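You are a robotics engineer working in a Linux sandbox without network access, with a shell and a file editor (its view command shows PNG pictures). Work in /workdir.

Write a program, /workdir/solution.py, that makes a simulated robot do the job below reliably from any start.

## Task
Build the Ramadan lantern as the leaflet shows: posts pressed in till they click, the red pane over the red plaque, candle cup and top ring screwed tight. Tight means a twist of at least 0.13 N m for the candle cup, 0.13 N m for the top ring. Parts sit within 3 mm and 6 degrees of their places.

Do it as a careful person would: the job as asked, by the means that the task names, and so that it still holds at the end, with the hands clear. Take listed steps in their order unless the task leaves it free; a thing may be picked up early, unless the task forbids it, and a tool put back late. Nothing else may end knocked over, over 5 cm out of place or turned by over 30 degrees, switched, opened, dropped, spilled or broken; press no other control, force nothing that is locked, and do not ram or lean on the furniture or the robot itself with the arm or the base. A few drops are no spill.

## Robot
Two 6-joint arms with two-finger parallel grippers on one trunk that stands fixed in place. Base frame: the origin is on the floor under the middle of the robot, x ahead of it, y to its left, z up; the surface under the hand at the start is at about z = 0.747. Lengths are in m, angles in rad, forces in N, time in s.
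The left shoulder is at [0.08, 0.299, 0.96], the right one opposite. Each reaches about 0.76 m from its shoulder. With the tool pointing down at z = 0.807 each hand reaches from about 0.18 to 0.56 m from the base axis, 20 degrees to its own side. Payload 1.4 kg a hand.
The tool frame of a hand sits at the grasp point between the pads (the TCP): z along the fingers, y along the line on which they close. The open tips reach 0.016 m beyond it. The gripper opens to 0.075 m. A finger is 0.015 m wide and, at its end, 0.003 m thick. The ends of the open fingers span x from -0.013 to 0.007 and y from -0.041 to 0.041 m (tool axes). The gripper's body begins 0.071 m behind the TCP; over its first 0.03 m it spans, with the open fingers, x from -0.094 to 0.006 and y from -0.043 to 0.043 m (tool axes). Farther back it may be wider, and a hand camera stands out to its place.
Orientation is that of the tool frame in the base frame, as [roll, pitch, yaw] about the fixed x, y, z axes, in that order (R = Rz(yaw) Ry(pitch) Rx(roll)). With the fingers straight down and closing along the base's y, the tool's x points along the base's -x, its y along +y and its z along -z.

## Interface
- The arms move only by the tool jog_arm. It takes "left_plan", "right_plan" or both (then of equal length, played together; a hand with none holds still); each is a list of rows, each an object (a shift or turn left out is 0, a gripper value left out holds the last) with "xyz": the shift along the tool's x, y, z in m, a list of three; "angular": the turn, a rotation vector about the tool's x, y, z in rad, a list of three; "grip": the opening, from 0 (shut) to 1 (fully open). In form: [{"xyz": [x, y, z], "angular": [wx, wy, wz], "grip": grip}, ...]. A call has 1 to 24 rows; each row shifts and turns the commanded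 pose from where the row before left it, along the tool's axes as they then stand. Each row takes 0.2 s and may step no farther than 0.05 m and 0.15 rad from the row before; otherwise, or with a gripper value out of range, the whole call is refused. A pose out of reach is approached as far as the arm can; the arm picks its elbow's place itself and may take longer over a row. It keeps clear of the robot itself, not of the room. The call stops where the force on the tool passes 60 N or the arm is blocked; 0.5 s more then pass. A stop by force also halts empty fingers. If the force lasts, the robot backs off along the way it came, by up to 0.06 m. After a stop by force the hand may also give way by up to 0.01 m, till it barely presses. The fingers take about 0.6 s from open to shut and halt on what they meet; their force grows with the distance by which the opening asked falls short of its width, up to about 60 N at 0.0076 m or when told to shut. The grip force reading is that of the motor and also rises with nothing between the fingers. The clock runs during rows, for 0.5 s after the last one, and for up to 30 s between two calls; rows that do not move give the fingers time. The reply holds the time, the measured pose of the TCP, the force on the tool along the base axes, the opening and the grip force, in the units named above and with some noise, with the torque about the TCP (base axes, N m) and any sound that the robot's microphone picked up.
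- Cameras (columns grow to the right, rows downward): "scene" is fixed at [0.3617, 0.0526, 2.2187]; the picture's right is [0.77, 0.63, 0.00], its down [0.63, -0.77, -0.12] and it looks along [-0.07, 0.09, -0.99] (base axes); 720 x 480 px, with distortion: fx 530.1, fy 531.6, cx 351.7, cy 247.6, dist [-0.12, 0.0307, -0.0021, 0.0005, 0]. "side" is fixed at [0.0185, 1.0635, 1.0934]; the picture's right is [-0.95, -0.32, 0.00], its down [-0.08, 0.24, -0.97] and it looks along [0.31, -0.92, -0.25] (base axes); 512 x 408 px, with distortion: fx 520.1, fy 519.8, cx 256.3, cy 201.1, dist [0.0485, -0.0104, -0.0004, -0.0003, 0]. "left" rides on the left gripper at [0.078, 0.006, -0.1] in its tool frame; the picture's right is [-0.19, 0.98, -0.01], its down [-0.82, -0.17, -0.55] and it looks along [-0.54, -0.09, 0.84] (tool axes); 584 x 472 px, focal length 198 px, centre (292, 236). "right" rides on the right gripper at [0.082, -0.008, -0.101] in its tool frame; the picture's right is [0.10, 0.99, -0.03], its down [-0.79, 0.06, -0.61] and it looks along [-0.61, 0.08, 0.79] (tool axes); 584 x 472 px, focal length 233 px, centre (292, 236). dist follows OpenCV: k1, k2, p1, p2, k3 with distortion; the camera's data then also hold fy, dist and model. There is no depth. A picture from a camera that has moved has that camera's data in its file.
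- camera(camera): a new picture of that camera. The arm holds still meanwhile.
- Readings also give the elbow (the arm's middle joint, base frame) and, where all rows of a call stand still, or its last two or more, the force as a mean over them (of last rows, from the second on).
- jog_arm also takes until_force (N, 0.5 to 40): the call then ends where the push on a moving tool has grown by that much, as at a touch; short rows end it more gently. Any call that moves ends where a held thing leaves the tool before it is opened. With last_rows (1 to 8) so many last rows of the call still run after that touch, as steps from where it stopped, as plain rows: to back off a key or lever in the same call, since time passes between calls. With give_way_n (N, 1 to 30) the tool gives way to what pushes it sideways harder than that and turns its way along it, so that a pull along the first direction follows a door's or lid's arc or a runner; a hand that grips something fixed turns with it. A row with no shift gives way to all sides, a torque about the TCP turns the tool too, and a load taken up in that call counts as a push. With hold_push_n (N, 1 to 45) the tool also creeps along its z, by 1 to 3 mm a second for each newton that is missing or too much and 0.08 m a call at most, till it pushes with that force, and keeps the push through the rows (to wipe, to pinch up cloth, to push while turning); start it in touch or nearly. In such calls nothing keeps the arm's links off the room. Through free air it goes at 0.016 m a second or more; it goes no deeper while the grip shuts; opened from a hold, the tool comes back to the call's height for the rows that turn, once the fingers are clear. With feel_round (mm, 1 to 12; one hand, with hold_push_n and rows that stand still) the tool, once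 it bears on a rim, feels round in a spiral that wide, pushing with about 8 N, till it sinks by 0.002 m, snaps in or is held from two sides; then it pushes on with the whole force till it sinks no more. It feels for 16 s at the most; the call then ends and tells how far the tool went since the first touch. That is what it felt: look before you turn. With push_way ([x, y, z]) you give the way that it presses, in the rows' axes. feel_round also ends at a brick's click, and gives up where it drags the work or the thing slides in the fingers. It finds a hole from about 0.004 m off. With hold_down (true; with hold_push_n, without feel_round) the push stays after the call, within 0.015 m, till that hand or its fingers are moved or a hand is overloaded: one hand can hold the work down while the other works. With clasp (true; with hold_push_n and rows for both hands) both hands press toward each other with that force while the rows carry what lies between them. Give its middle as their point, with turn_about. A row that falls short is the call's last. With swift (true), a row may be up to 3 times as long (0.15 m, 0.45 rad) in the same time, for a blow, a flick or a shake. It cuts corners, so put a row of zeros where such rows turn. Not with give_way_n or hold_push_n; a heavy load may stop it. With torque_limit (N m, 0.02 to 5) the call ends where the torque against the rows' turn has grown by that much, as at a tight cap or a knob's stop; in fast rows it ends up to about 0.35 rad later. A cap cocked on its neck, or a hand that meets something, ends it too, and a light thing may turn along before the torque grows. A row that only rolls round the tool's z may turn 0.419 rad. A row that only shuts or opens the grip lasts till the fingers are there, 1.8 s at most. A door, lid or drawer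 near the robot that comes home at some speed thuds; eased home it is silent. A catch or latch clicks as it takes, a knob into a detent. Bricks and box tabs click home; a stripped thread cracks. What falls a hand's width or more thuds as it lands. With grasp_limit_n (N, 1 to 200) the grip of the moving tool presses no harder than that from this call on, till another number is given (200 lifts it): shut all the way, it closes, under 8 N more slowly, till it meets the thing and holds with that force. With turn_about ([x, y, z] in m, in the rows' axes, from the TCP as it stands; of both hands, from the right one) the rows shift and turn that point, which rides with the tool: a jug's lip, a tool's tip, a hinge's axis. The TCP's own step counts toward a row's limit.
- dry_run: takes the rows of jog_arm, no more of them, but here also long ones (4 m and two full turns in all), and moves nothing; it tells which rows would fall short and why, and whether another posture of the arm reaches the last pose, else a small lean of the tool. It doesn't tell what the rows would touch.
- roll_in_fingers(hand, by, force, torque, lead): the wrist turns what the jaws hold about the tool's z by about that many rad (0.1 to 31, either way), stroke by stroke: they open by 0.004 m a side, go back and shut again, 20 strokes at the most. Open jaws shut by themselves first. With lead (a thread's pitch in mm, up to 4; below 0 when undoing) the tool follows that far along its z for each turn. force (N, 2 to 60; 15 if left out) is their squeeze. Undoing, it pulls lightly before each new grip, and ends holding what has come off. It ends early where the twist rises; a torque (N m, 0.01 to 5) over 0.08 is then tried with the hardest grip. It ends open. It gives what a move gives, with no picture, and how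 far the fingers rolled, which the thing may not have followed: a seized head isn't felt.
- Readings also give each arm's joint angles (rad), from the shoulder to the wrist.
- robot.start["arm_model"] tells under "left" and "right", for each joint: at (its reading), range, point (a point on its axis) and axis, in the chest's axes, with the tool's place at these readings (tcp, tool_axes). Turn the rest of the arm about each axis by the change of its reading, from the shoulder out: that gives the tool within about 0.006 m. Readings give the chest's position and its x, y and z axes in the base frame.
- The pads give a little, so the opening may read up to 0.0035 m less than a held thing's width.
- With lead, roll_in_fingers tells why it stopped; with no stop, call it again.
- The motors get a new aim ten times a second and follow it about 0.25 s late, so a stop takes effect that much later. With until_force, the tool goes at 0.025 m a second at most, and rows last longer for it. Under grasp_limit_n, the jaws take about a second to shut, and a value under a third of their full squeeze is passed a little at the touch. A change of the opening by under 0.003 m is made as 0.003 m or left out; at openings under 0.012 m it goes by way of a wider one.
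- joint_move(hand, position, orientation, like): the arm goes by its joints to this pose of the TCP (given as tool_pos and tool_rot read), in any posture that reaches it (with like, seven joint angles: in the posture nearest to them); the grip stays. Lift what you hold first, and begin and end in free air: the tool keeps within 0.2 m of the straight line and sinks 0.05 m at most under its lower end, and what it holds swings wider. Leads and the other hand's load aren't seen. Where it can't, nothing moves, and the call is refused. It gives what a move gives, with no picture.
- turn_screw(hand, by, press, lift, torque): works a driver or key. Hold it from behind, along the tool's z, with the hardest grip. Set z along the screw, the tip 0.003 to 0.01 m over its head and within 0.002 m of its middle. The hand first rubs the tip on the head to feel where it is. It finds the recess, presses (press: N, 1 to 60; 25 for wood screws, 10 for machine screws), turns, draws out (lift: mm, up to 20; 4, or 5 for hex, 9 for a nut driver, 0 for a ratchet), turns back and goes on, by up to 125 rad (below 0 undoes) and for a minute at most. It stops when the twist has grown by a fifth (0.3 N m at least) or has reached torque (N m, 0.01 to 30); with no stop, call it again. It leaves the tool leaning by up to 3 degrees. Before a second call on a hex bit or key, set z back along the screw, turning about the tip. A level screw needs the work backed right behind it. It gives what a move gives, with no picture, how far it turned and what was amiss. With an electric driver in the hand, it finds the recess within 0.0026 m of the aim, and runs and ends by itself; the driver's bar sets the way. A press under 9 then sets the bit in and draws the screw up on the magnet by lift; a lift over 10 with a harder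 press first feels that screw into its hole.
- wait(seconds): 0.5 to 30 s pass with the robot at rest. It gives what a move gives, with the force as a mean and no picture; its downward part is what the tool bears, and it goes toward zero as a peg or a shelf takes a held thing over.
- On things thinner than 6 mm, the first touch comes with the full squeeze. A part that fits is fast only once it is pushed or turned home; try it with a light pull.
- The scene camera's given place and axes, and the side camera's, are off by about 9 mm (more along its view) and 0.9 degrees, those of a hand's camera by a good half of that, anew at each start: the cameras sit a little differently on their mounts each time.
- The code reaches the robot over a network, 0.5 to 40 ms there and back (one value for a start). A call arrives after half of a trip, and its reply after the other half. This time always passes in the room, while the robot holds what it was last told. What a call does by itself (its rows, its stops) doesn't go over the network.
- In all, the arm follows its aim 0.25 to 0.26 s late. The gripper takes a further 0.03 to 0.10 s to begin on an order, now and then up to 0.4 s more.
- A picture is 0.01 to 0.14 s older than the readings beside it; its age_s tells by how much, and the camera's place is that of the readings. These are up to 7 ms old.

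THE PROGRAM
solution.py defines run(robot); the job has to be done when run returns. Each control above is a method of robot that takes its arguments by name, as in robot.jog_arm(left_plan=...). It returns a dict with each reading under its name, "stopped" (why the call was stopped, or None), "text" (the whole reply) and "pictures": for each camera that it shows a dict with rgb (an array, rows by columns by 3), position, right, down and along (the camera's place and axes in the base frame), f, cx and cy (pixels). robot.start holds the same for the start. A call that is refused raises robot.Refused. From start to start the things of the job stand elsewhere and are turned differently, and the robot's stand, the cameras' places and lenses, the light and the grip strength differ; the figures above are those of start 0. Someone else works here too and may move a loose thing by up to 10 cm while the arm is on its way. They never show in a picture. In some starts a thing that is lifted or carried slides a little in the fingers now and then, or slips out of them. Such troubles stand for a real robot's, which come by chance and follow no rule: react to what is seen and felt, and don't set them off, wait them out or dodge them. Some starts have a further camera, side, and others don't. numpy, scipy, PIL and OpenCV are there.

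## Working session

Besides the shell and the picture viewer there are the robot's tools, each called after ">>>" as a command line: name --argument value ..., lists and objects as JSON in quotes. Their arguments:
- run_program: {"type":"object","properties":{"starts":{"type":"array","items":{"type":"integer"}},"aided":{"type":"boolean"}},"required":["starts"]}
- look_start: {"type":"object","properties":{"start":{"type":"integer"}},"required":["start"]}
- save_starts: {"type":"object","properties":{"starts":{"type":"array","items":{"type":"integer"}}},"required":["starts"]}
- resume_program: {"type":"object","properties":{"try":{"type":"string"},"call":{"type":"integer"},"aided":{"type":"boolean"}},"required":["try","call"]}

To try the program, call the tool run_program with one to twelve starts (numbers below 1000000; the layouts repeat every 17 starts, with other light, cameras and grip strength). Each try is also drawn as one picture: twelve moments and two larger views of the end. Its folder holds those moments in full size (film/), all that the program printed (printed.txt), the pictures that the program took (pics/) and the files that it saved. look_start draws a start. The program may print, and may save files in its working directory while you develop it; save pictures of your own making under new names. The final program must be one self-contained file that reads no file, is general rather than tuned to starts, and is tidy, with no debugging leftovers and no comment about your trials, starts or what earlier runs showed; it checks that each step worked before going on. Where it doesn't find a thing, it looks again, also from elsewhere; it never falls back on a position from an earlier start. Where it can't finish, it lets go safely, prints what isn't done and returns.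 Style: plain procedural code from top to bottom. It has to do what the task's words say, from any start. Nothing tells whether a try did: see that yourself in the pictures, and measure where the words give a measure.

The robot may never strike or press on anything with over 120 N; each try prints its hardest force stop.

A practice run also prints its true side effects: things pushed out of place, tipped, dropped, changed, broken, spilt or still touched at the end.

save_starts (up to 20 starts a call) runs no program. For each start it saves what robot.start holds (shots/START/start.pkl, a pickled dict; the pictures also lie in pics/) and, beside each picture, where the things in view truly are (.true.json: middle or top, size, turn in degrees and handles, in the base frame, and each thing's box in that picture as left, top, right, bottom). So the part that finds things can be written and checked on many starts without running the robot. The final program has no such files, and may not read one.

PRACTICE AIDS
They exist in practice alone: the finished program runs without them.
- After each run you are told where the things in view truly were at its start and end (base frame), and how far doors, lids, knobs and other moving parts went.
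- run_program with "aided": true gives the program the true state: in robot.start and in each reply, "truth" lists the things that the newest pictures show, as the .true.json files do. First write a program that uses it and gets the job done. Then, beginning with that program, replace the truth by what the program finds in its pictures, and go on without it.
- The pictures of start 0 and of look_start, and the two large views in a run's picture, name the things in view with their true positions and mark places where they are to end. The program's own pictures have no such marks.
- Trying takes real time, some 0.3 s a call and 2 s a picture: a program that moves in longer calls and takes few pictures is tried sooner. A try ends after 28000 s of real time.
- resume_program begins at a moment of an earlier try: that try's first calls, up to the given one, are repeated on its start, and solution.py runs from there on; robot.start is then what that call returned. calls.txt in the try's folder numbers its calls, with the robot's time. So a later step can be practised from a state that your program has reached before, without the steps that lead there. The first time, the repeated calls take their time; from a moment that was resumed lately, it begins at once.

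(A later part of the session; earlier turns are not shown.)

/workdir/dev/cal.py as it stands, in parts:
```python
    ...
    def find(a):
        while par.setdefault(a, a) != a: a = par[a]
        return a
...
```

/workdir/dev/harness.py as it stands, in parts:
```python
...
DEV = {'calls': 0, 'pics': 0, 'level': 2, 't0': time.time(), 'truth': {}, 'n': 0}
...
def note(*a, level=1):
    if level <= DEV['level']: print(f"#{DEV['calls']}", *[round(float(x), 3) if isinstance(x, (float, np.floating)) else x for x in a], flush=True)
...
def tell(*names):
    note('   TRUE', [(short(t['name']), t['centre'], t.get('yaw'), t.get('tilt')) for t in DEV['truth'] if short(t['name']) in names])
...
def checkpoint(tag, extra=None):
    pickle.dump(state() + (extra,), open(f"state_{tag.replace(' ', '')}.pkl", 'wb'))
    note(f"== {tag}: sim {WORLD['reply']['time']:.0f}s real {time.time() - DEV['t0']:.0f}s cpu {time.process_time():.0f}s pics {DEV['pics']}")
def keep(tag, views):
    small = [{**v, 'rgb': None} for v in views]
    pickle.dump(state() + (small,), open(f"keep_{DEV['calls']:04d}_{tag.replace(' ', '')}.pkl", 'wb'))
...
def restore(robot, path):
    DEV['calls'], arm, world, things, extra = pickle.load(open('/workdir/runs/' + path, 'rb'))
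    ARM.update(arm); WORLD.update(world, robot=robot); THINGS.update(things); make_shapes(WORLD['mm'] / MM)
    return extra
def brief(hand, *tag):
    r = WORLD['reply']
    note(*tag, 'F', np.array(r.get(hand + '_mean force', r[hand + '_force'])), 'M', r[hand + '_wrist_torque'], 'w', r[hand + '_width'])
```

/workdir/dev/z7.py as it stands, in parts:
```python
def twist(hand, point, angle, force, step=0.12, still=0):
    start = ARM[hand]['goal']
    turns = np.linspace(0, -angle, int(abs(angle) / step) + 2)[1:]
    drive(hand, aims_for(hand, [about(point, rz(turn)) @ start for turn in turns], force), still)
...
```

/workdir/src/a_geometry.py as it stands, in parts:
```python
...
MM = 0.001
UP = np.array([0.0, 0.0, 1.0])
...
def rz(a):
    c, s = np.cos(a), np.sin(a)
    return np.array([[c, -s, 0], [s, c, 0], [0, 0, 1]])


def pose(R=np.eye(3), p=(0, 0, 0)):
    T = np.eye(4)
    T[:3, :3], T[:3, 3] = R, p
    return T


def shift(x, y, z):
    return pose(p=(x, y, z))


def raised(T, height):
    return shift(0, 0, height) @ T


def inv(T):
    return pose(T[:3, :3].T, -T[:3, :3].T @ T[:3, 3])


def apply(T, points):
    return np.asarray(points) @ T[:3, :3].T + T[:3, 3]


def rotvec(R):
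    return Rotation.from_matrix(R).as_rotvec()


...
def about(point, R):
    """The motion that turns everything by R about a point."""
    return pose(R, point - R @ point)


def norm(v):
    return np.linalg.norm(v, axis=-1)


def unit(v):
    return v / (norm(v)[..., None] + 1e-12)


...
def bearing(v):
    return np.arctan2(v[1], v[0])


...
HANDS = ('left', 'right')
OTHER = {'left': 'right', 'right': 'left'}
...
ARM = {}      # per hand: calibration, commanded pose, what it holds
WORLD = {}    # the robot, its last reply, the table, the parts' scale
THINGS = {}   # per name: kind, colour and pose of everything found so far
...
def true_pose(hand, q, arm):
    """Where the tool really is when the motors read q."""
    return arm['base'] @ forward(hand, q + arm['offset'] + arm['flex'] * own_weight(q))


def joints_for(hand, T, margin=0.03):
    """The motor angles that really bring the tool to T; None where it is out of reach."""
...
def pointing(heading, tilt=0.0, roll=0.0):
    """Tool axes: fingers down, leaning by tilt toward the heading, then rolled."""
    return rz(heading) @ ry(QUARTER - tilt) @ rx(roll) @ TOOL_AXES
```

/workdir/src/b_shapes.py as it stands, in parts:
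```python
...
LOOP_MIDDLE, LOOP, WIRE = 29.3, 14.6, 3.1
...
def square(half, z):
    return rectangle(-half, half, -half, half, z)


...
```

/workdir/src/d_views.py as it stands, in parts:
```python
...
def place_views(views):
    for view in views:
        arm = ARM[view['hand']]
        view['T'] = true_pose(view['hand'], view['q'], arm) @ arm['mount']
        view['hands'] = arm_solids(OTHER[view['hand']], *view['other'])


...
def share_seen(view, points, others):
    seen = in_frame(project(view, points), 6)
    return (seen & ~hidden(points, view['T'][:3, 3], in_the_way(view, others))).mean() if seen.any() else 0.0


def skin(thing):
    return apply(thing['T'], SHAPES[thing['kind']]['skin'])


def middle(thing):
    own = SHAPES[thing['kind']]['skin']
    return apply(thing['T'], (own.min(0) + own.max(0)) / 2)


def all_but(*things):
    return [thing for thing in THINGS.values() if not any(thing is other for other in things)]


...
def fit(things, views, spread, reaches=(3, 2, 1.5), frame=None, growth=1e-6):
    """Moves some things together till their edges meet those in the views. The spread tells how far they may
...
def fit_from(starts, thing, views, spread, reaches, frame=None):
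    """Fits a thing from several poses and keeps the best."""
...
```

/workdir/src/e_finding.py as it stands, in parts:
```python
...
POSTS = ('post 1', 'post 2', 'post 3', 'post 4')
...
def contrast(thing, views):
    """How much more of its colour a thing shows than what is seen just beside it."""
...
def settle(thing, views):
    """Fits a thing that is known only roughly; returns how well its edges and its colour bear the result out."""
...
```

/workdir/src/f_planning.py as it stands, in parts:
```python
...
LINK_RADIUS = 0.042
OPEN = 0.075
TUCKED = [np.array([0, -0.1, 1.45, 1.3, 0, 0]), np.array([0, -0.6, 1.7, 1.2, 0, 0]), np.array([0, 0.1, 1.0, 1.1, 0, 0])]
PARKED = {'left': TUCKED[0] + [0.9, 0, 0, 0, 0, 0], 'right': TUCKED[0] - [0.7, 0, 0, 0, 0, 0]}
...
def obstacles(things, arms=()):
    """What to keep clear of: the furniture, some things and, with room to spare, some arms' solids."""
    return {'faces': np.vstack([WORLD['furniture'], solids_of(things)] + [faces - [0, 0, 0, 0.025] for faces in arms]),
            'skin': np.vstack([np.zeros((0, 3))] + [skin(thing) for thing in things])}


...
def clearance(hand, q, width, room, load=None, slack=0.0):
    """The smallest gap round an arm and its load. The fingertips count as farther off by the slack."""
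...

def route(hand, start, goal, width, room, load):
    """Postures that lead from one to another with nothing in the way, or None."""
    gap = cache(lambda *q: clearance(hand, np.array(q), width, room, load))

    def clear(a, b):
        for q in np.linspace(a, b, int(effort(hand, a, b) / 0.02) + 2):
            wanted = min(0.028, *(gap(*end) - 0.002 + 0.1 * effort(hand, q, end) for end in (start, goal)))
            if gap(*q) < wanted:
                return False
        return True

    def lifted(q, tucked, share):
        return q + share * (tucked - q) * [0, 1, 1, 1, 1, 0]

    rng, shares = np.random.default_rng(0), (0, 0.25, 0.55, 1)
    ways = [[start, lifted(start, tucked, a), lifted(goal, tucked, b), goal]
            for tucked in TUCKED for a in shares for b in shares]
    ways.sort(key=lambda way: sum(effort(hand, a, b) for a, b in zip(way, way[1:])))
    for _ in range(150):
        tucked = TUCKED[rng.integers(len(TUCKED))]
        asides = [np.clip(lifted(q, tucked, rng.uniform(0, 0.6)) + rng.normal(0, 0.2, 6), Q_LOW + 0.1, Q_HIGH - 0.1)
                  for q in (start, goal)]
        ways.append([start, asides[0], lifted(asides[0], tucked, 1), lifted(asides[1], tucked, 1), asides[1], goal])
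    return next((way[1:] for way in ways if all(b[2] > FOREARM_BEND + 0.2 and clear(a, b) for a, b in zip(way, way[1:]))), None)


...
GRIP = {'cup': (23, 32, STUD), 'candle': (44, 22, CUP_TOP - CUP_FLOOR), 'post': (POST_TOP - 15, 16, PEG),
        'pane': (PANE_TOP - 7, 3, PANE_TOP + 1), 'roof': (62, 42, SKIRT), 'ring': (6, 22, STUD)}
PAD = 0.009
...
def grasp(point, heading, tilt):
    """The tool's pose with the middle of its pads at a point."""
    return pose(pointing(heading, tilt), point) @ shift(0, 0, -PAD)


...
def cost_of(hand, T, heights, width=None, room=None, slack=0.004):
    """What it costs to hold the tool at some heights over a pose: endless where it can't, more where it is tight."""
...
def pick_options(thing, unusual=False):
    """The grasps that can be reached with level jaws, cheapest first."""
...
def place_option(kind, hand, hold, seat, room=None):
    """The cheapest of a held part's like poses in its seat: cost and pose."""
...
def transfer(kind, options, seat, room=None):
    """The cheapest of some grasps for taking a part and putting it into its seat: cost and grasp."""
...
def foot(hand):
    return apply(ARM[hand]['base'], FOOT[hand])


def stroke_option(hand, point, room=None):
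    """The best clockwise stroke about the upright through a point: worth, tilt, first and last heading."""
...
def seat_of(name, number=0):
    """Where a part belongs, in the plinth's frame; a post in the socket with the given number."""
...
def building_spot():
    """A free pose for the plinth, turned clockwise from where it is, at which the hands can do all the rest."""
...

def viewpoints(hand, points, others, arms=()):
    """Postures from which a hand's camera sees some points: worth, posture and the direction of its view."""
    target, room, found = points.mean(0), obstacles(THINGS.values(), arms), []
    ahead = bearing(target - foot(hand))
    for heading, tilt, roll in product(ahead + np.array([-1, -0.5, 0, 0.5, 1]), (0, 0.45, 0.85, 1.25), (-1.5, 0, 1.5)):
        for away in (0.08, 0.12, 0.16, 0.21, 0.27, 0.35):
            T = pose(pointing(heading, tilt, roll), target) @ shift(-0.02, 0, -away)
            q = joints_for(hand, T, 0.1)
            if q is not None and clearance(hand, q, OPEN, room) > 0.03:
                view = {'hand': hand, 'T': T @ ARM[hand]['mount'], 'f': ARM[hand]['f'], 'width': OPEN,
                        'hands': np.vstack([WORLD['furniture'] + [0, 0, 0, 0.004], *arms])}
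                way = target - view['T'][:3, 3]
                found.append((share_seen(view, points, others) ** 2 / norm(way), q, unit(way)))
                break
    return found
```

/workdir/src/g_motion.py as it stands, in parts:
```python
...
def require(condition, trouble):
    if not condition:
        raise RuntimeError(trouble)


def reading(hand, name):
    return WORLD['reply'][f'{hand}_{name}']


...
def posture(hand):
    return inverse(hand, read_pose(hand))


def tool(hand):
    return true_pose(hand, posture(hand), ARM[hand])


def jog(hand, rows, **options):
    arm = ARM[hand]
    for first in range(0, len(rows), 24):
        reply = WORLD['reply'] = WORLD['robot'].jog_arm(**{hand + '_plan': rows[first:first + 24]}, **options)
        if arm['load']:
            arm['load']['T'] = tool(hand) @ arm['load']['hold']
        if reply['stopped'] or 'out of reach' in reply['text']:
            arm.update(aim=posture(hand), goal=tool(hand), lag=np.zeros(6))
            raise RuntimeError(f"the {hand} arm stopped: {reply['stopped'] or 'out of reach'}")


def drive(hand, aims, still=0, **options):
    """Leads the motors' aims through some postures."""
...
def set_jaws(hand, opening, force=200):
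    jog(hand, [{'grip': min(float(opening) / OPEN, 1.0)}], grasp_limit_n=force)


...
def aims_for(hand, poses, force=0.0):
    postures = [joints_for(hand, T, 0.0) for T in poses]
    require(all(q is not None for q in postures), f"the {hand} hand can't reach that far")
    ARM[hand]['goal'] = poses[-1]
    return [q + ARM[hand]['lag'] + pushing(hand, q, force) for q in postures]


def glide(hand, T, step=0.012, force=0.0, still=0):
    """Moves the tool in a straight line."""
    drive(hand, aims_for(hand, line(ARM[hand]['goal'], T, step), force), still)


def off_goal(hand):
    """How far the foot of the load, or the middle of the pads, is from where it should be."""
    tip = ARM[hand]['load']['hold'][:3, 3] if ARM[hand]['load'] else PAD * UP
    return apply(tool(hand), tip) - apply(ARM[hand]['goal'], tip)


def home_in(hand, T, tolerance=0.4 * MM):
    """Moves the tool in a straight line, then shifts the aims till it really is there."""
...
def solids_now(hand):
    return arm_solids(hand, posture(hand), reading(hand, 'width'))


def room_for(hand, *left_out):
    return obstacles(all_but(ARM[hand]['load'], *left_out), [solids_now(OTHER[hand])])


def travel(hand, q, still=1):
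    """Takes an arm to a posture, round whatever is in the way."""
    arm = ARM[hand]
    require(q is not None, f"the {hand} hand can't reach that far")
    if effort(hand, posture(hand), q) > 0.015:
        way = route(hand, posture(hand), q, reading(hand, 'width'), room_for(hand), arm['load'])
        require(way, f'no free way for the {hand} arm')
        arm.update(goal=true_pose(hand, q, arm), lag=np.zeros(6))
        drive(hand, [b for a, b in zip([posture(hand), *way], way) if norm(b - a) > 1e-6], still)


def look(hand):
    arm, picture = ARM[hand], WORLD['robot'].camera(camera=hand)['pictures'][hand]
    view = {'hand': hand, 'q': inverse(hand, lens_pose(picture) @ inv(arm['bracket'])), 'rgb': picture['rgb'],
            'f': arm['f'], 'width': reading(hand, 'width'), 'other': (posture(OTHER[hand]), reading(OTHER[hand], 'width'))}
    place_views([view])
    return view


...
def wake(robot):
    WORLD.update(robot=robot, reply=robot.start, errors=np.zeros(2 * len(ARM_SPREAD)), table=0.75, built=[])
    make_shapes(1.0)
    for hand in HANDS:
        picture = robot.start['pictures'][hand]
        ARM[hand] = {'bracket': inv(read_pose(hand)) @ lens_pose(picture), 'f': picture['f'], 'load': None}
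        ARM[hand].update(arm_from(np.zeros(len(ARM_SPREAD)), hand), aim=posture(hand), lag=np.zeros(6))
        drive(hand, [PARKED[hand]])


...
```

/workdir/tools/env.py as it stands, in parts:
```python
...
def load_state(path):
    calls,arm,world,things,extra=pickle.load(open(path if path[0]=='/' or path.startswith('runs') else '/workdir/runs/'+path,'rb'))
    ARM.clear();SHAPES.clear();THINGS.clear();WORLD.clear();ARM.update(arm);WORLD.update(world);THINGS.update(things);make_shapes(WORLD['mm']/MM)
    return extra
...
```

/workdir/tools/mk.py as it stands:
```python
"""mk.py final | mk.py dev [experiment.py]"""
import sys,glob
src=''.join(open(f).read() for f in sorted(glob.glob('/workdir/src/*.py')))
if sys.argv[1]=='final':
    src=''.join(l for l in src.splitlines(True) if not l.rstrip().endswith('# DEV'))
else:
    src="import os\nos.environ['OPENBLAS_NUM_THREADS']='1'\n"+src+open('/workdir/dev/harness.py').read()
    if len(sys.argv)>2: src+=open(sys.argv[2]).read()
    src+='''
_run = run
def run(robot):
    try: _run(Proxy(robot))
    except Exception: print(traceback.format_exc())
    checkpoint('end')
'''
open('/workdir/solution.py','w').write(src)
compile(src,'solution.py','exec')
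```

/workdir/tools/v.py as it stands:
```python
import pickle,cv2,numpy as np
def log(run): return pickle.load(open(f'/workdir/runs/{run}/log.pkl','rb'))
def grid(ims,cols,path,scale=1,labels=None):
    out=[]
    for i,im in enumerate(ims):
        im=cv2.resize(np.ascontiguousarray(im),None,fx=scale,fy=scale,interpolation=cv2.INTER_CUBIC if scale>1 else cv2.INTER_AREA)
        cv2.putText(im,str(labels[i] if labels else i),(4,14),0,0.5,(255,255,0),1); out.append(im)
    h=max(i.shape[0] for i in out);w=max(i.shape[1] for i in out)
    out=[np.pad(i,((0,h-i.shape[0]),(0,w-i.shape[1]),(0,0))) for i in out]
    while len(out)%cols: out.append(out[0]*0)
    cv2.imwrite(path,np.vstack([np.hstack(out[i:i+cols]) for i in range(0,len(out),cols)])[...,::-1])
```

```bash
cd /workdir && python3 - <<'E'
s=open('src/g_motion.py').read()
s=s.replace("""        if arm['load']:
            arm['load']['T'] = tool(hand) @ arm['load']['hold']
""","""        WORLD['heard'] += str(reply.get('heard') or '')
        if arm['load']:
            arm['load']['T'] = tool(hand) @ arm['load']['hold']
""")
s=s.replace("arm.update(goal=true_pose(hand, q, arm), lag=np.zeros(6))\n        drive","arm.update(goal=true_pose(hand, q, arm), lag=np.zeros(6), amend=np.eye(4))\n        drive")
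s=s.replace("""    place_views([view])
    return view
""","""    place_views([view])
    return {**view, 'T': arm['amend'] @ view['T']}
""")
s=s.replace("table=0.75, built=[])","table=0.75, built=[], heard='')")
s=s.replace("aim=posture(hand), lag=np.zeros(6))\n        drive(hand, [PARKED[hand]])","aim=posture(hand), lag=np.zeros(6), amend=np.eye(4))\n        drive(hand, [PARKED[hand]])")
s=s.replace('''def off_goal(hand):''','''def twist(hand, point, angle, force=0.0):
    """Turns the tool clockwise about the upright through a point."""
    turns = np.linspace(0, -angle, int(abs(angle) / 0.125) + 2)[1:]
    drive(hand, aims_for(hand, [about(point, rz(turn)) @ ARM[hand]['goal'] for turn in turns], force))


def off_goal(hand):''')
open('src/g_motion.py','w').write(s)
s=open('dev/harness.py').read()
s=s.replace("    return extra\n","    [a.setdefault('amend', np.eye(4)) for a in ARM.values()]; WORLD.setdefault('heard', '')\n    return extra\n")
open('dev/harness.py','w').write(s)
E
cat > src/h_steps.py <<'E'


# ---------------------------------------------------------------- looking closer

def park(hand):
    travel(hand, PARKED[hand], 0)


def nearer_hand(point):
    return min(HANDS, key=lambda hand: norm(point - foot(hand)))


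def look_around(hand, points, others, count, known=()):
    """Views of some points from sides as unlike each other, and some known ones, as the hand can find."""
    options, views, known = viewpoints(hand, points, others, [solids_now(OTHER[hand])]), [], list(known)
    if reading(hand, 'width') < 0.07:
        set_jaws(hand, OPEN)
    while options and len(views) < count:
        options.sort(key=lambda option: option[0] * min([1.5] + [norm(np.cross(option[2], way) * [1, 1, 3]) for way in known]))
        _, q, way = options.pop()
        travel(hand, q, 2)
        views.append(look(hand))
        known.append(way)
    return views


def look_closer(name):
    thing = THINGS[name]
    hand = nearer_hand(middle(thing))
    park(OTHER[hand])
    views = look_around(hand, skin(thing)[::3], all_but(thing), 3)
    before = thing['T']  # DEV
    score = settle(thing, views)
    note('closer', name, score, (thing['T'] - before)[:3, 3] * 1000, np.degrees(rotvec((thing['T'] @ inv(before))[:3, :3])))  # DEV
    keep('closer' + name, views)  # DEV
    require(score > 0.58, f'the {name} is not where it was')
    return thing


def register(views):
    """Fits the lantern to each view in turn, and moves the earlier views along with it."""
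    plinth = THINGS['plinth']
    for n, view in enumerate(views):
        before = plinth['T']
        score = fit(WORLD['built'], [view], (3, 3, 2, 0.4, 0.4, 2), (6, 4, 3, 2, 1.5))[0]
        note('   lantern', view['hand'], score, (plinth['T'] - before)[:3, 3] * 1000, np.degrees(rotvec((plinth['T'] @ inv(before))[:3, :3])), level=2)  # DEV
        for earlier in views[:n]:
            earlier['T'] = plinth['T'] @ inv(before) @ earlier['T']
            ARM[earlier['hand']]['amend'] = plinth['T'] @ inv(before) @ ARM[earlier['hand']]['amend']
    return views


def measure(hand):
    """Measures with both cameras how the load lies in the hand and where the lantern stands."""
    thing, views = ARM[hand]['load'], register([look(OTHER[hand]), look(hand)])
    score = fit([thing], views, (2, 1.5, 2, 1.2, 3, 1.2), (6, 4, 3, 2, 1.5), tool(hand) @ shift(0, 0, PAD))[0]
    D = inv(thing['hold']) @ inv(tool(hand)) @ thing['T']  # DEV
    note('   held', score, D[:3, 3] * 1000, np.degrees(rotvec(D[:3, :3])), level=2)  # DEV
    keep('measure', views)  # DEV
    thing['hold'] = inv(tool(hand)) @ thing['T']


def misfit(thing, seat):
    """Where a part's foot is, seen from its seat."""
    return (inv(THINGS['plinth']['T'] @ seat) @ thing['T'])[:3, 3]


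# ---------------------------------------------------------------- taking and placing

def rise(hand, height):
    """Lifts the tool straight up, as far as the arm allows."""
    T = ARM[hand]['goal']
    while height > 0 and joints_for(hand, raised(T, 0.005)) is not None:
        T, height = raised(T, 0.005), height - 0.005
    glide(hand, T)


def take(thing, option):
    hand, kind = option['hand'], thing['kind']
    park(OTHER[hand])
    set_jaws(hand, option['opening'])
    travel(hand, joints_for(hand, raised(thing['T'] @ option['at'], 0.035)), 2)
    views = [look(hand)]
    before = thing['T']  # DEV
    score = fit([thing], views, (3, 3, 1, 0.3, 0.3, 1), (6, 4, 3, 2))[0]
    note('pregrasp', score, contrast(thing, views), (thing['T'] - before)[:3, 3] * 1000)  # DEV
    keep('pregrasp', views)  # DEV
    T = thing['T'] @ option['at']
    home_in(hand, raised(T, 0.028), 1.5 * MM)
    home_in(hand, T, 0.8 * MM)
    set_jaws(hand, 0, 30 if kind in ('pane', 'candle') else 200)
    brief(hand, 'gripped', GRIP[kind][1] * WORLD['mm'])  # DEV
    require(abs(reading(hand, 'width') + 0.0008 - GRIP[kind][1] * WORLD['mm']) < 0.003, f"the {thing['name']} isn't in the jaws")
    thing['hold'], ARM[hand]['load'] = option['hold'], thing
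    glide(hand, raised(T, 0.03), 0.004)
    rise(hand, 0.1)


def bring(hand, seat):
    """Carries the load over its seat and sets the other camera on it; returns the seat, turned as suits the hand."""
    thing, plinth = ARM[hand]['load'], THINGS['plinth']
    cost, T = place_option(thing['kind'], hand, thing['hold'], plinth['T'] @ seat, room_for(hand))
    require(cost < np.inf, f"the {thing['name']} can't be put in with this grip")
    travel(hand, joints_for(hand, raised(T @ inv(thing['hold']), GRIP[thing['kind']][2] * WORLD['mm'] + 0.02)))
    points = apply(thing['T'], np.vstack([square(0.01, 0.01), square(0.01, -0.015), square(0.03, -0.01)]))
    own = unit(points.mean(0) - (tool(hand) @ ARM[hand]['mount'])[:3, 3])
    look_around(OTHER[hand], points, all_but(thing), 1, [own])
    return inv(plinth['T']) @ T


def over(hand, seat, height):
    """The tool's pose that holds the load at a height over its seat."""
    return THINGS['plinth']['T'] @ raised(seat, height) @ inv(ARM[hand]['load']['hold'])


def start_in(hand, seat):
    """Sets the load into the mouth of its seat."""
    thing = ARM[hand]['load']
    mouth = GRIP[thing['kind']][2] * WORLD['mm']
    measure(hand)
    home_in(hand, over(hand, seat, mouth + 0.005), MM)
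    for tries in range(10):
        measure(hand)
        note('   at', misfit(thing, seat) * 1000 - [0, 0, mouth * 1000])  # DEV
        aside = shift(*rz(2.4 * tries)[:, 0] * 0.5 * MM * np.sqrt(tries)) @ seat
        home_in(hand, over(hand, aside, mouth + 0.002))
        glide(hand, over(hand, aside, mouth - 0.005), MM, still=1)
        brief(hand, '   tap', misfit(thing, seat) * 1000 - [0, 0, mouth * 1000])  # DEV
        measure(hand)
        note('   seen', misfit(thing, seat) * 1000 - [0, 0, mouth * 1000])  # DEV
        if misfit(thing, seat)[2] < mouth - 0.0025:
            return
        glide(hand, over(hand, seat, mouth + 0.004))
    require(False, f"the {thing['name']} doesn't go in")


def push_home(hand, seat):
    """Lowers the load to the bottom of its seat; a post is pressed till it clicks."""
    thing = ARM[hand]['load']
    for height in np.linspace(misfit(thing, seat)[2], 0, 6 if thing['kind'] == 'pane' else 2)[1:]:
        glide(hand, over(hand, seat, height), 0.003)
        brief(hand, '   down', misfit(thing, seat) * 1000)  # DEV
        require(misfit(thing, seat)[2] < height + 0.005, f"the {thing['name']} sticks")
    if thing['kind'] == 'post':
        for force in (6, 11, 17, 24, 32, 40, 48):
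            if 'snap' not in WORLD['heard']:
                glide(hand, over(hand, seat, 0), force=force, still=1)
        glide(hand, over(hand, seat, 0))
        require('snap' in WORLD['heard'], f"the {thing['name']} doesn't click")


def let_go(hand):
    set_jaws(hand, reading(hand, 'width') + 0.012)
    ARM[hand]['load'] = None
    rise(hand, 0.04)


def check_seat(hand, thing, seat, highest=0.002):
    """Looks whether a part that was let go sits in its seat; from then on it counts as part of the lantern."""
    views = register([look(OTHER[hand]), look(hand)])
    seated = THINGS['plinth']['T'] @ seat
    score = fit_from([thing['T'], seated], thing, views, (2, 2, 4, 2, 2, 2), (6, 4, 3, 2, 1.5))
    off = inv(seated) @ thing['T']
    note('seated', thing['name'], score, off[:3, 3] * 1000, np.degrees(rotvec(off[:3, :3])))  # DEV
    keep('seated' + thing['name'], views)  # DEV
    require(score > 0.3 and norm(off[:2, 3]) < 0.003 and off[2, 3] < highest and off[2, 2] > np.cos(0.08),
            f"the {thing['name']} doesn't sit right")
    thing['T'] = seated
    WORLD['built'].append(thing)


def put_on(name, number=0):
    thing, seat = look_closer(name), seat_of(name, number)
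    kind = thing['kind']
    cost, option = transfer(kind, pick_options(thing), THINGS['plinth']['T'] @ seat, obstacles(all_but(thing)))
    require(option, f'no hand can bring the {name} to its place')
    hand = option['hand']
    note('option', cost, hand, np.degrees(np.arccos(-option['at'][2, 2])))  # DEV
    take(thing, option)
    seat, WORLD['heard'] = bring(hand, seat), ''
    checkpoint('over' + name, (hand, seat))  # DEV
    start_in(hand, seat)
    if kind in ('cup', 'ring'):
        seat = pose(rz(-0.5)) @ seat
        twist(hand, middle(thing), 0.5, 3)
        glide(hand, ARM[hand]['goal'])
    else:
        push_home(hand, seat)
    let_go(hand)
    check_seat(hand, thing, seat, 0.007 if kind in ('cup', 'ring') else 0.002)
    tell(kind, name, 'plinth')  # DEV
    checkpoint(name)  # DEV


# ---------------------------------------------------------------- screwing

def grip_point(thing):
    return apply(thing['T'], (GRIP['cup'][0] if thing['kind'] == 'cup' else LOOP_MIDDLE + 2) * WORLD['mm'] * UP)


def grip_from_above(hand, thing, heading, tilt):
    """Takes hold of the cup or the ring on the lantern."""
    park(OTHER[hand])
    set_jaws(hand, 0.048)
    travel(hand, joints_for(hand, raised(grasp(grip_point(thing), heading, tilt), 0.03)))
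    register([look(hand)])
    home_in(hand, grasp(grip_point(thing), heading, tilt), 0.7 * MM)
    set_jaws(hand, 0)
    require(reading(hand, 'width') > 0.002, f"the {thing['name']} isn't in the jaws")


def screw_tight(name):
    """Turns the cup or the ring stroke by stroke, till it takes clearly more twist than the job asks for."""
    thing, torques = THINGS[name], []
    for _ in range(30):
        (worth, tilt, first, last), hand = max((stroke_option(h, grip_point(thing), obstacles(all_but(thing))), h) for h in HANDS)
        require(worth > 0, f'no hand can turn the {name}')
        heading = first
        grip_from_above(hand, thing, heading, tilt)
        excess, firm = 0, 0
        while heading > last + 0.01 and firm < 2:
            angle = min(0.3 if excess < 0.08 else 0.05 if excess < 0.25 else 0.015, heading - last)
            twist(hand, grip_point(thing), angle, 4 if excess < 0.08 else 14)
            torques.append(reading(hand, 'wrist_torque')[2])
            heading, excess = heading - angle, torques[-1] - min(np.median(torques), 0.15)
            firm = firm + 1 if excess > 0.25 else 0
        note('stroke', hand, tilt, first - last, torques[-25:])  # DEV
        glide(hand, about(grip_point(thing), rz(0.03 * (firm > 0))) @ ARM[hand]['goal'])
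        let_go(hand)
        if firm == 2:
            return
    require(False, f"the {name} doesn't get tight")


def slide_plinth():
    """Slides the plinth by its cup to where the hands reach it well. It is turned clockwise only, which keeps the cup tight."""
    plinth, cup, spot = THINGS['plinth'], THINGS['cup'], building_spot()
    room, ways = obstacles(all_but(plinth, cup)), []
    for hand, tilt, turn in product(HANDS, (0.25, 0, 0.5, 0.75), np.linspace(-1.8, 1.8, 13)):
        heading = bearing(middle(cup) - foot(hand)) + turn
        at = inv(plinth['T']) @ grasp(grip_point(cup), heading, tilt)
        cost = sum(cost_of(hand, T @ at, (0, 0.03), 0.048, room) for T in (plinth['T'], spot))
        ways.append((cost + (tilt - 0.25) ** 2 + 0.02 * turn ** 2, hand, heading, tilt))
    cost, hand, heading, tilt = min(ways)
    note('slide', cost, hand, (spot - plinth['T'])[:3, 3] * 1000, rotvec((spot @ inv(plinth['T']))[:3, :3]))  # DEV
    if cost < np.inf:
        grip_from_above(hand, cup, heading, tilt)
        motion = spot @ inv(plinth['T'])
        glide(hand, motion @ ARM[hand]['goal'], 0.006)
        home_in(hand, ARM[hand]['goal'], 2 * MM)
        for thing in WORLD['built']:
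            thing['T'] = motion @ thing['T']
        let_go(hand)
        register([look(hand)])
E
cat > dev/z8.py <<'E'
def run(robot):
    restore(robot, '022_start17/state_end.pkl'); thing = THINGS['cup']; mm = WORLD['mm']; plinth = THINGS['plinth']; h = 'left'
    M = about(plinth['T'][:3, 3], rz(np.radians(-112))); 
    for t in WORLD['built']: t['T'] = shift(0, 0.005, 0) @ M @ t['T']
    rise(h, 0.1); register([look(h)]); register([look(h)])
    thing['T'] = plinth['T'] @ seat_of('cup')
    slide_plinth(); checkpoint('slid')
    put_on('candle')
    for n, name in enumerate(POSTS): put_on(name, n)
    for name in WORLD['panes']: put_on(name)
    put_on('roof'); put_on('ring')
E
python3 tools/mk.py dev dev/z8.py
```

```text
(no output)
```

>>> resume_program --try "022_start17" --call 240 --aided true

```text
start 17: the program ran to its end; ended at 425 s after 34 calls; force stops 0; side effects: fn candle is still touched; picture: runs/025_start17/film.png
truly, at the start (base frame, m): lantern plinth middle [0.357, 0.129, 0.761], turned 100.0 degrees; lantern candle middle [0.394, -0.147, 0.788], turned -9.0 degrees; red glass pane middle [0.232, -0.193, 0.809], turned -107.0 degrees; blue glass pane middle [0.422, -0.215, 0.809], turned 86.0 degrees; yellow glass pane middle [0.331, -0.239, 0.809], turned 83.0 degrees; green glass pane middle [0.309, -0.222, 0.809], turned -100.0 degrees; lantern roof middle [0.287, -0.075, 0.8], turned 28.0 degrees; candle cup middle [0.265, 0.347, 0.773], turned -63.0 degrees; corner post middle [0.239, 0.555, 0.816], turned -89.0 degrees; corner post middle [0.242, 0.469, 0.815], turned -99.0 degrees; corner post middle [0.292, 0.574, 0.815], turned 98.0 degrees; corner post middle [0.328, 0.484, 0.815], turned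 78.0 degrees; top ring middle [0.402, 0.587, 0.76], turned 19.0 degrees; post board middle [0.345, 0.463, 0.758], turned -89.0 degrees; pane board middle [0.355, -0.173, 0.762], turned -97.0 degrees; lantern leaflet middle [0.604, 0.169, 0.88], turned -89.0 degrees
truly, at the end (base frame, m): lantern plinth middle [0.325, 0.103, 0.761], turned -31.0 degrees; lantern candle middle [0.322, 0.104, 0.844], turned -70.0 degrees; red glass pane middle [0.232, -0.193, 0.809], turned -107.0 degrees; blue glass pane middle [0.422, -0.215, 0.809], turned 86.0 degrees; yellow glass pane middle [0.331, -0.239, 0.809], turned 83.0 degrees; green glass pane middle [0.309, -0.222, 0.809], turned -100.0 degrees; lantern roof middle [0.287, -0.075, 0.8], turned 28.0 degrees; candle cup middle [0.325, 0.104, 0.782], turned -36.0 degrees; corner post middle [0.239, 0.555, 0.816], turned -89.0 degrees; corner post middle [0.242, 0.469, 0.815], turned -99.0 degrees; corner post middle [0.292, 0.574, 0.815], turned 98.0 degrees; corner post middle [0.328, 0.484, 0.815], turned 78.0 degrees; top ring middle [0.402, 0.587, 0.76], turned 19.0 degrees; lantern leaflet middle [0.604, 0.169, 0.88], turned -89.0 degrees; pane board middle [0.355, -0.173, 0.762], turned -97.0 degrees; post board middle [0.345, 0.463, 0.758], turned -89.0 degrees
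#242    lantern left 0.887 [ 1.19  0.34 -0.38] [-0.18 -0.36  0.73]
#243    lantern left 0.877 [ 0.19 -0.05 -0.15] [-0.02 -0.07  0.03]
#243 spot 3.291 [0.02 0.22 0.02 0.77 0.01 0.01 0.  ]
#243 slide 0.0 left [-35.38 -34.12   0.  ] [ 0.    0.   -0.26]
#246    lantern left 0.814 [1.34 0.48 0.3 ] [0.03 0.22 0.  ]
#257    lantern left 0.868 [ 1.66 -1.42  0.58] [0.16 0.26 1.46]
#257 == slid: sim 392s real 33s cpu 7s pics 4
#264 closer candle 0.878 [ 0.15  0.56 -2.16] [ 0.14 -0.57  1.04]
#264 option 0.0 right 15.0
#267 pregrasp 0.536 0.185 [ 0.26 -0.64 -0.39]
#270 gripped 0.021 F [-0.02  0.05  1.46] M [-0.04, 0.06, -0.03] w 0.02
Traceback (most recent call last):
  File "solution.py", line 1695, in run
    try: _run(Proxy(robot))
         ~~~~^^^^^^^^^^^^^^
  File "solution.py", line 1688, in run
    put_on('candle')
    ~~~~~~^^^^^^^^^^
  File "solution.py", line 1566, in put_on
    seat, WORLD['heard'] = bring(hand, seat), ''
                           ~~~~~^^^^^^^^^^^^
  File "solution.py", line 1493, in bring
    look_around(OTHER[hand], points, all_but(thing), 1, [own])
    ~~~~~~~~~~~^^^^^^^^^^^^^^^^^^^^^^^^^^^^^^^^^^^^^^^^^^^^^^^
  File "solution.py", line 1407, in look_around
    travel(hand, q, 2)
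    ~~~~~~^^^^^^^^^^^^
  File "solution.py", line 1328, in travel
    require(way, f'no free way for the {hand} arm')
    ~~~~~~~^^^^^^^^^^^^^^^^^^^^^^^^^^^^^^^^^^^^^^^^
  File "solution.py", line 1218, in require
    raise RuntimeError(trouble)
RuntimeError: no free way for the left arm

#274 == end: sim 425s real 77s cpu 18s pics 8
```

```bash
cd /workdir && cat > /tmp/a.py <<'E'
exec(open('/workdir/tools/env.py').read())
load_state('025_start17/state_end.pkl')
hand='right';thing=ARM[hand]['load']
points = apply(thing['T'], np.vstack([square(0.01, 0.01), square(0.01, -0.015), square(0.03, -0.01)]))
own = unit(points.mean(0) - (tool(hand) @ ARM[hand]['mount'])[:3, 3])
h='left';t=time.time()
options=viewpoints(h,points,all_but(thing),[solids_now(hand)]);print(len(options),time.time()-t,own)
options.sort(key=lambda option: -option[0] * min([1.5] + [norm(np.cross(option[2], own) * [1, 1, 3])]))
room=room_for(h)
print(posture(h),clearance(h,posture(h),OPEN,room))
for w,q,way in options[:8]:
    t=time.time();r=route(h,posture(h),q,OPEN,room,None);print(round(w,2),q,way,clearance(h,q,OPEN,room),r is not None,time.time()-t)
E
python3 /tmp/a.py
```

```text
2 0.636420488357544 [ 0.29  0.58 -0.76]
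[ 0.91 -0.09  1.44  1.3   0.    0.01] 0.04
2.68 [ 0.45 -0.44  2.15  1.42 -0.87  1.62] [ 0.31 -0.79 -0.52] 0.03337511099321799 True 0.09651994705200195
2.68 [-1.74 -0.46  2.15  1.42  0.82 -1.6 ] [ 0.83 -0.17 -0.52] 0.04 False 11.39652967453003
```

```bash
cd /workdir && python3 - <<'E'
s=open('src/f_planning.py').read()
i=s.index('def viewpoints')
s=s[:i]+'''def viewpoints(hand, points, others, arms=()):
    """Postures from which a hand's camera sees some points: worth, posture and the direction of its view."""
    arm, target, room, found = ARM[hand], points.mean(0), obstacles(THINGS.values(), arms), []
    poses = np.random.default_rng(0).uniform([-1.5, -0.2, -2.4, -0.5, -0.5, 0.13], [1.5, 1.4, 2.4, 0.5, 0.2, 0.33], (1200, 6))
    for heading, tilt, roll, right, down, away in poses:
        sight = unit(np.array([right, down, 1])) * (away + np.ptp(points[:, :2]) * 0)
        T = pose(pointing(bearing(target - foot(hand)) + heading, tilt, roll), target) @ shift(*-apply(arm['mount'], sight))
        q = joints_for(hand, T, 0.1)
        if q is not None and clearance(hand, q, OPEN, room) > 0.03:
            view = {'hand': hand, 'T': T @ arm['mount'], 'f': arm['f'], 'width': OPEN,
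                    'hands': np.vstack([WORLD['furniture'] + [0, 0, 0, 0.004], *arms])}
            found.append((share_seen(view, points, others) ** 2 / away, q, view['T'][:3, :3] @ unit(sight)))
    return found
'''
s=s.replace("(away + np.ptp(points[:, :2]) * 0)","away")
s=s.replace("def route(hand, start, goal, width, room, load):","def route(hand, start, goal, width, room, load, detours=150):").replace("for _ in range(150):","for _ in range(detours):")
open('src/f_planning.py','w').write(s)
s=open('src/g_motion.py').read()
s=s.lstrip('\n');open('src/g_motion.py','w').write('\n\n'+s)
E
python3 /tmp/a.py
```

```text
0 2.142552137374878 [ 0.29  0.58 -0.76]
[ 0.91 -0.09  1.44  1.3   0.    0.01] 0.04
```

```bash
cd /workdir && cat >> /tmp/a.py <<'E'
hand='left';arm=ARM[hand];target=points.mean(0);print(target,foot(hand),tool('right')[:3,3],posture('right'))
room=obstacles(THINGS.values(),[solids_now('right')]);room0=obstacles(THINGS.values())
poses = np.random.default_rng(0).uniform([-1.5, -0.2, -2.4, -0.5, -0.5, 0.13], [1.5, 1.4, 2.4, 0.5, 0.2, 0.4], (1200, 6));L=[]
for heading, tilt, roll, right, down, away in poses:
    sight = unit(np.array([right, down, 1])) * away
    T = pose(pointing(bearing(target - foot(hand)) + heading, tilt, roll), target) @ shift(*-apply(arm['mount'], sight))
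    q = joints_for(hand, T, 0.1)
    if q is not None: L.append((away,clearance(hand,q,OPEN,room)*1000,clearance(hand,q,OPEN,room0)*1000,heading,tilt,roll))
L=np.array(sorted(L));print(len(L));print(L[L[:,1]>15][:30])
E
python3 /tmp/a.py
```

```text
0 3.4207420349121094 [ 0.29  0.58 -0.76]
[ 0.91 -0.09  1.44  1.3   0.    0.01] 0.04
[0.31 0.1  0.81] [0.06 0.3  0.95] [0.31 0.1  0.86] [ 0.94  0.81  1.12  0.99  0.11 -0.05]
627
[[ 0.3  17.49 26.26 -0.21  0.26  1.4 ]
 [ 0.3  24.24 37.13 -1.11  0.84 -1.54]
 [ 0.3  15.78 31.06  0.73  0.65  1.53]
 [ 0.3  22.58 22.58 -0.6   0.48 -2.26]
 [ 0.31 18.49 19.11  0.46  0.41  1.95]
 [ 0.31 15.84 25.7   0.04  1.05 -2.13]
 [ 0.32 29.47 29.47 -1.16  0.94 -1.24]
 [ 0.32 16.58 30.05 -0.62  0.18  1.15]
 [ 0.33 17.02 17.02  1.03  0.48  2.3 ]
 [ 0.33 23.47 23.47 -0.64  0.76 -1.17]
 [ 0.35 16.63 16.63 -0.27  1.22 -2.26]
 [ 0.36 22.16 29.3   0.31  0.14  1.87]
 [ 0.37 17.16 40.   -0.9   0.63 -1.22]
 [ 0.37 30.88 39.65  0.26  0.44  1.89]
 [ 0.37 16.6  40.   -0.49  0.88 -0.68]
 [ 0.37 38.61 40.   -0.66  1.05 -1.  ]
 [ 0.37 36.84 36.84 -0.45  1.04 -2.01]
 [ 0.38 22.38 22.38  0.64  0.4   1.36]
 [ 0.38 21.64 21.64 -0.67  0.84 -0.74]
 [ 0.39 18.31 18.31 -0.18  0.94  1.99]
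 [ 0.4  21.27 21.27  0.48  0.65 -0.4 ]
 [ 0.4  20.44 40.   -0.09  0.11 -0.29]
 [ 0.4  19.42 19.42 -0.06  0.48  0.72]]
```

```bash
cd /workdir && python3 - <<'E'
s=open('src/f_planning.py').read()
i=s.index('def viewpoints')
s=s[:i]+'''def viewpoints(hand, points, others, arms=()):
    """Postures from which a hand's camera sees some points: worth, posture and the direction of its view."""
    arm, target, room, found = ARM[hand], points.mean(0), obstacles(THINGS.values(), arms), []
    for heading, tilt, roll, *aside in np.random.default_rng(0).uniform([-1.4, -0.2, -2.2, -0.6, -0.6], [1.4, 1.4, 2.2, 0.6, 0.1], (240, 5)):
        R, sight, away = pointing(bearing(target - foot(hand)) + heading, tilt, roll), unit(np.r_[aside, 1]), 0.15
        while away < 0.45:
            T = pose(R, target) @ shift(*-apply(arm['mount'], sight * away))
            q = joints_for(hand, T, 0.1)
            gap = 0 if q is None else clearance(hand, q, OPEN, room)
            if gap > 0.03:
                view = {'hand': hand, 'T': T @ arm['mount'], 'f': arm['f'], 'width': OPEN,
                        'hands': np.vstack([WORLD['furniture'] + [0, 0, 0, 0.004], *arms])}
                found.append((share_seen(view, points, others) ** 2 / away, q, view['T'][:3, :3] @ sight))
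                break
            away += 0.06 - 1.5 * gap
    return found
'''
s=s.replace("[faces - [0, 0, 0, 0.025] for faces in arms]","[faces - ARM_MARGIN for faces in arms]")
s=s.replace("OPEN = 0.075\n","ARM_MARGIN = np.repeat([0.008, 0.025], [9, 10])[:, None, None] * [0, 0, 0, 1]\nOPEN = 0.075\n")
open('src/f_planning.py','w').write(s)
s=open('src/h_steps.py').read()
s=s.replace("""        travel(hand, q, 2)
        views.append(look(hand))
        known.append(way)
""","""        if route(hand, posture(hand), q, OPEN, room_for(hand), None, 0):
            travel(hand, q, 2)
            views.append(look(hand))
            known.append(way)
""")
open('src/h_steps.py','w').write(s)
E
head -12 /tmp/a.py > /tmp/b.py; python3 /tmp/b.py; python3 tools/mk.py dev dev/z8.py
```

```text
18 1.971440315246582 [ 0.29  0.58 -0.76]
[ 0.91 -0.09  1.44  1.3   0.    0.01] 0.04
4.25 [ 0.34  0.5   2.14  0.68 -0.77 -0.23] [ 0.31 -0.82 -0.47] 0.030851875643827888 True 1.0740270614624023
3.69 [ 0.23  0.46  2.06  0.91 -0.66  0.32] [ 0.33 -0.86 -0.39] 0.030701507238464022 True 0.042453765869140625
3.4 [ 0.47  0.5   1.95  1.2  -1.13  0.75] [ 0.28 -0.88 -0.37] 0.03957345082608443 True 0.04330015182495117
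3.39 [ 0.51  0.23  2.34  0.67 -0.73  0.22] [ 0.47 -0.82 -0.33] 0.03310420898597244 True 0.35616111755371094
3.49 [-1.15 -0.46  2.33  1.06  0.04  0.9 ] [ 0.38 -0.5  -0.78] 0.035316196521167076 False 12.842582941055298
3.18 [ 0.43  0.49  1.88  1.27 -0.9   0.43] [ 0.27 -0.82 -0.51] 0.03303857615285236 True 0.034432172775268555
2.89 [ 0.28 -0.4   2.33  0.95 -0.72  1.37] [ 0.22 -0.87 -0.45] 0.031090522056077263 True 0.0401616096496582
2.75 [ 0.09 -0.29  1.97  1.23 -0.39 -0.04] [ 0.43 -0.51 -0.75] 0.03000937840678164 True 0.03548145294189453
```

>>> resume_program --try "022_start17" --call 240 --aided true

```text
start 17: the program ran to its end; ended at 476 s after 75 calls; force stops 0; side effects: none; picture: runs/026_start17/film.png
truly, at the start (base frame, m): lantern plinth middle [0.357, 0.129, 0.761], turned 100.0 degrees; lantern candle middle [0.394, -0.147, 0.788], turned -9.0 degrees; red glass pane middle [0.232, -0.193, 0.809], turned -107.0 degrees; blue glass pane middle [0.422, -0.215, 0.809], turned 86.0 degrees; yellow glass pane middle [0.331, -0.239, 0.809], turned 83.0 degrees; green glass pane middle [0.309, -0.222, 0.809], turned -100.0 degrees; lantern roof middle [0.287, -0.075, 0.8], turned 28.0 degrees; candle cup middle [0.265, 0.347, 0.773], turned -63.0 degrees; corner post middle [0.239, 0.555, 0.816], turned -89.0 degrees; corner post middle [0.242, 0.469, 0.815], turned -99.0 degrees; corner post middle [0.292, 0.574, 0.815], turned 98.0 degrees; corner post middle [0.328, 0.484, 0.815], turned 78.0 degrees; top ring middle [0.402, 0.587, 0.76], turned 19.0 degrees; post board middle [0.345, 0.463, 0.758], turned -89.0 degrees; pane board middle [0.355, -0.173, 0.762], turned -97.0 degrees; lantern leaflet middle [0.604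, 0.169, 0.88], turned -89.0 degrees
truly, at the end (base frame, m): lantern plinth middle [0.325, 0.104, 0.761], turned -34.0 degrees; lantern candle middle [0.326, 0.104, 0.81], turned -70.0 degrees; red glass pane middle [0.232, -0.193, 0.809], turned -107.0 degrees; blue glass pane middle [0.422, -0.215, 0.809], turned 86.0 degrees; yellow glass pane middle [0.331, -0.239, 0.809], turned 83.0 degrees; green glass pane middle [0.309, -0.222, 0.809], turned -100.0 degrees; lantern roof middle [0.287, -0.075, 0.8], turned 28.0 degrees; candle cup middle [0.326, 0.104, 0.782], turned -39.0 degrees; corner post middle [0.239, 0.555, 0.816], turned -89.0 degrees; corner post middle [0.177, 0.475, 0.772], turned -94.0 degrees; corner post middle [0.292, 0.574, 0.815], turned 98.0 degrees; corner post middle [0.297, 0.465, 0.766], turned 117.0 degrees; top ring middle [0.402, 0.587, 0.76], turned 19.0 degrees; post board middle [0.345, 0.463, 0.758], turned -89.0 degrees; small yellow t-shirt middle [0.327, 0.738, 0.784], its own corners (two of the hem, then the upper outer ends) [[0.408, 0.69, 0.753], [0.234, 0.661, 0.756], [0.26, 0.731, 0.752], [0.348, 0.742, 0.752]], the middle of its top edge [0.261, 0.752, 0.753], 18% lying open; washing tub middle [0.335, 0.729, 0.789], turned 3.0 degrees
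1.16 -0.85  4.05]
#292    tap [ 0.33 -0.75 -3.16] F [-0.9 -0.9  1.3] M [-0.03, 0.03, -0.03] w 0.019
#294    lantern left 0.751 [-0.04  0.09  0.1 ] [0.07 0.02 0.02]
#294    lantern right 0.834 [-1.11  0.63 -0.32] [-0.15 -0.07  0.19]
#294    held 0.75 [ 0.12  0.   -0.11] [ 0.25 -0.53  0.  ]
#294    seen [-0.29  0.48 -3.05]
#295    down [ 0.03 -0.82  0.1 ] F [2.1 2.6 1.6] M [-0.02, -0.02, 0.0] w 0.019
#299    lantern left 0.759 [0.03 0.04 0.  ] [-0.01  0.01 -0.03]
#299    lantern right 0.789 [-0.33  0.19  0.43] [ 0.15 -0.04 -0.03]
#299 seated candle 0.776 [-0.19  0.43  0.13] [ 0.59 -0.46 -0.  ]
#299    TRUE [('plinth', [0.325, 0.104, 0.761], -34.0, 0), ('candle', [0.326, 0.104, 0.81], -70.0, 0)]
#299 == candle: sim 448s real 106s cpu 11s pics 17
#306 closer post 1 0.987 [ 0.15 -1.29  0.28] [-0.3   0.12 -2.64]
#306 option 0.004 left 15.0
#309 pregrasp 0.779 0.677 [-2.1   1.76  1.17]
#314 gripped 0.015 F [0.77 0.93 0.33] M [0.02, 0.02, -0.03] w 0.014
#315    >> {'stopped': 'stopped in row 8 (left hand): the held thing left the tool; the commanded pose is now the measured one', 'stopped in row 8 (left hand)': 'the held thing left the tool; the commanded pose is now the measured one'}
Traceback (most recent call last):
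  File "solution.py", line 1696, in run
    try: _run(Proxy(robot))
         ~~~~^^^^^^^^^^^^^^
  File "solution.py", line 1690, in run
    for n, name in enumerate(POSTS): put_on(name, n)
                                     ~~~~~~^^^^^^^^^
  File "solution.py", line 1566, in put_on
    take(thing, option)
    ~~~~^^^^^^^^^^^^^^^
  File "solution.py", line 1482, in take
    glide(hand, raised(T, 0.03), 0.004)
    ~~~~~^^^^^^^^^^^^^^^^^^^^^^^^^^^^^^
  File "solution.py", line 1287, in glide
    drive(hand, aims_for(hand, line(ARM[hand]['goal'], T, step), force), still)
    ~~~~~^^^^^^^^^^^^^^^^^^^^^^^^^^^^^^^^^^^^^^^^^^^^^^^^^^^^^^^^^^^^^^^^^^^^^^
  File "solution.py", line 1264, in drive
    jog(hand, [{'xyz': D[:3, 3].tolist(), 'angular': rotvec(D[:3, :3]).tolist()} for D in steps] + [STILL] * still, **options)
    ~~~^^^^^^^^^^^^^^^^^^^^^^^^^^^^^^^^^^^^^^^^^^^^^^^^^^^^^^^^^^^^^^^^^^^^^^^^^^^^^^^^^^^^^^^^^^^^^^^^^^^^^^^^^^^^^^^^^^^^^^^
  File "solution.py", line 1251, in jog
    raise RuntimeError(f"the {hand} arm stopped: {reply['stopped'] or 'out of reach'}")
RuntimeError: the left arm stopped: stopped in row 8 (left hand): the held thing left the tool; the commanded pose is now the measured one

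#315 == end: sim 476s real 135s cpu 13s pics 21
```

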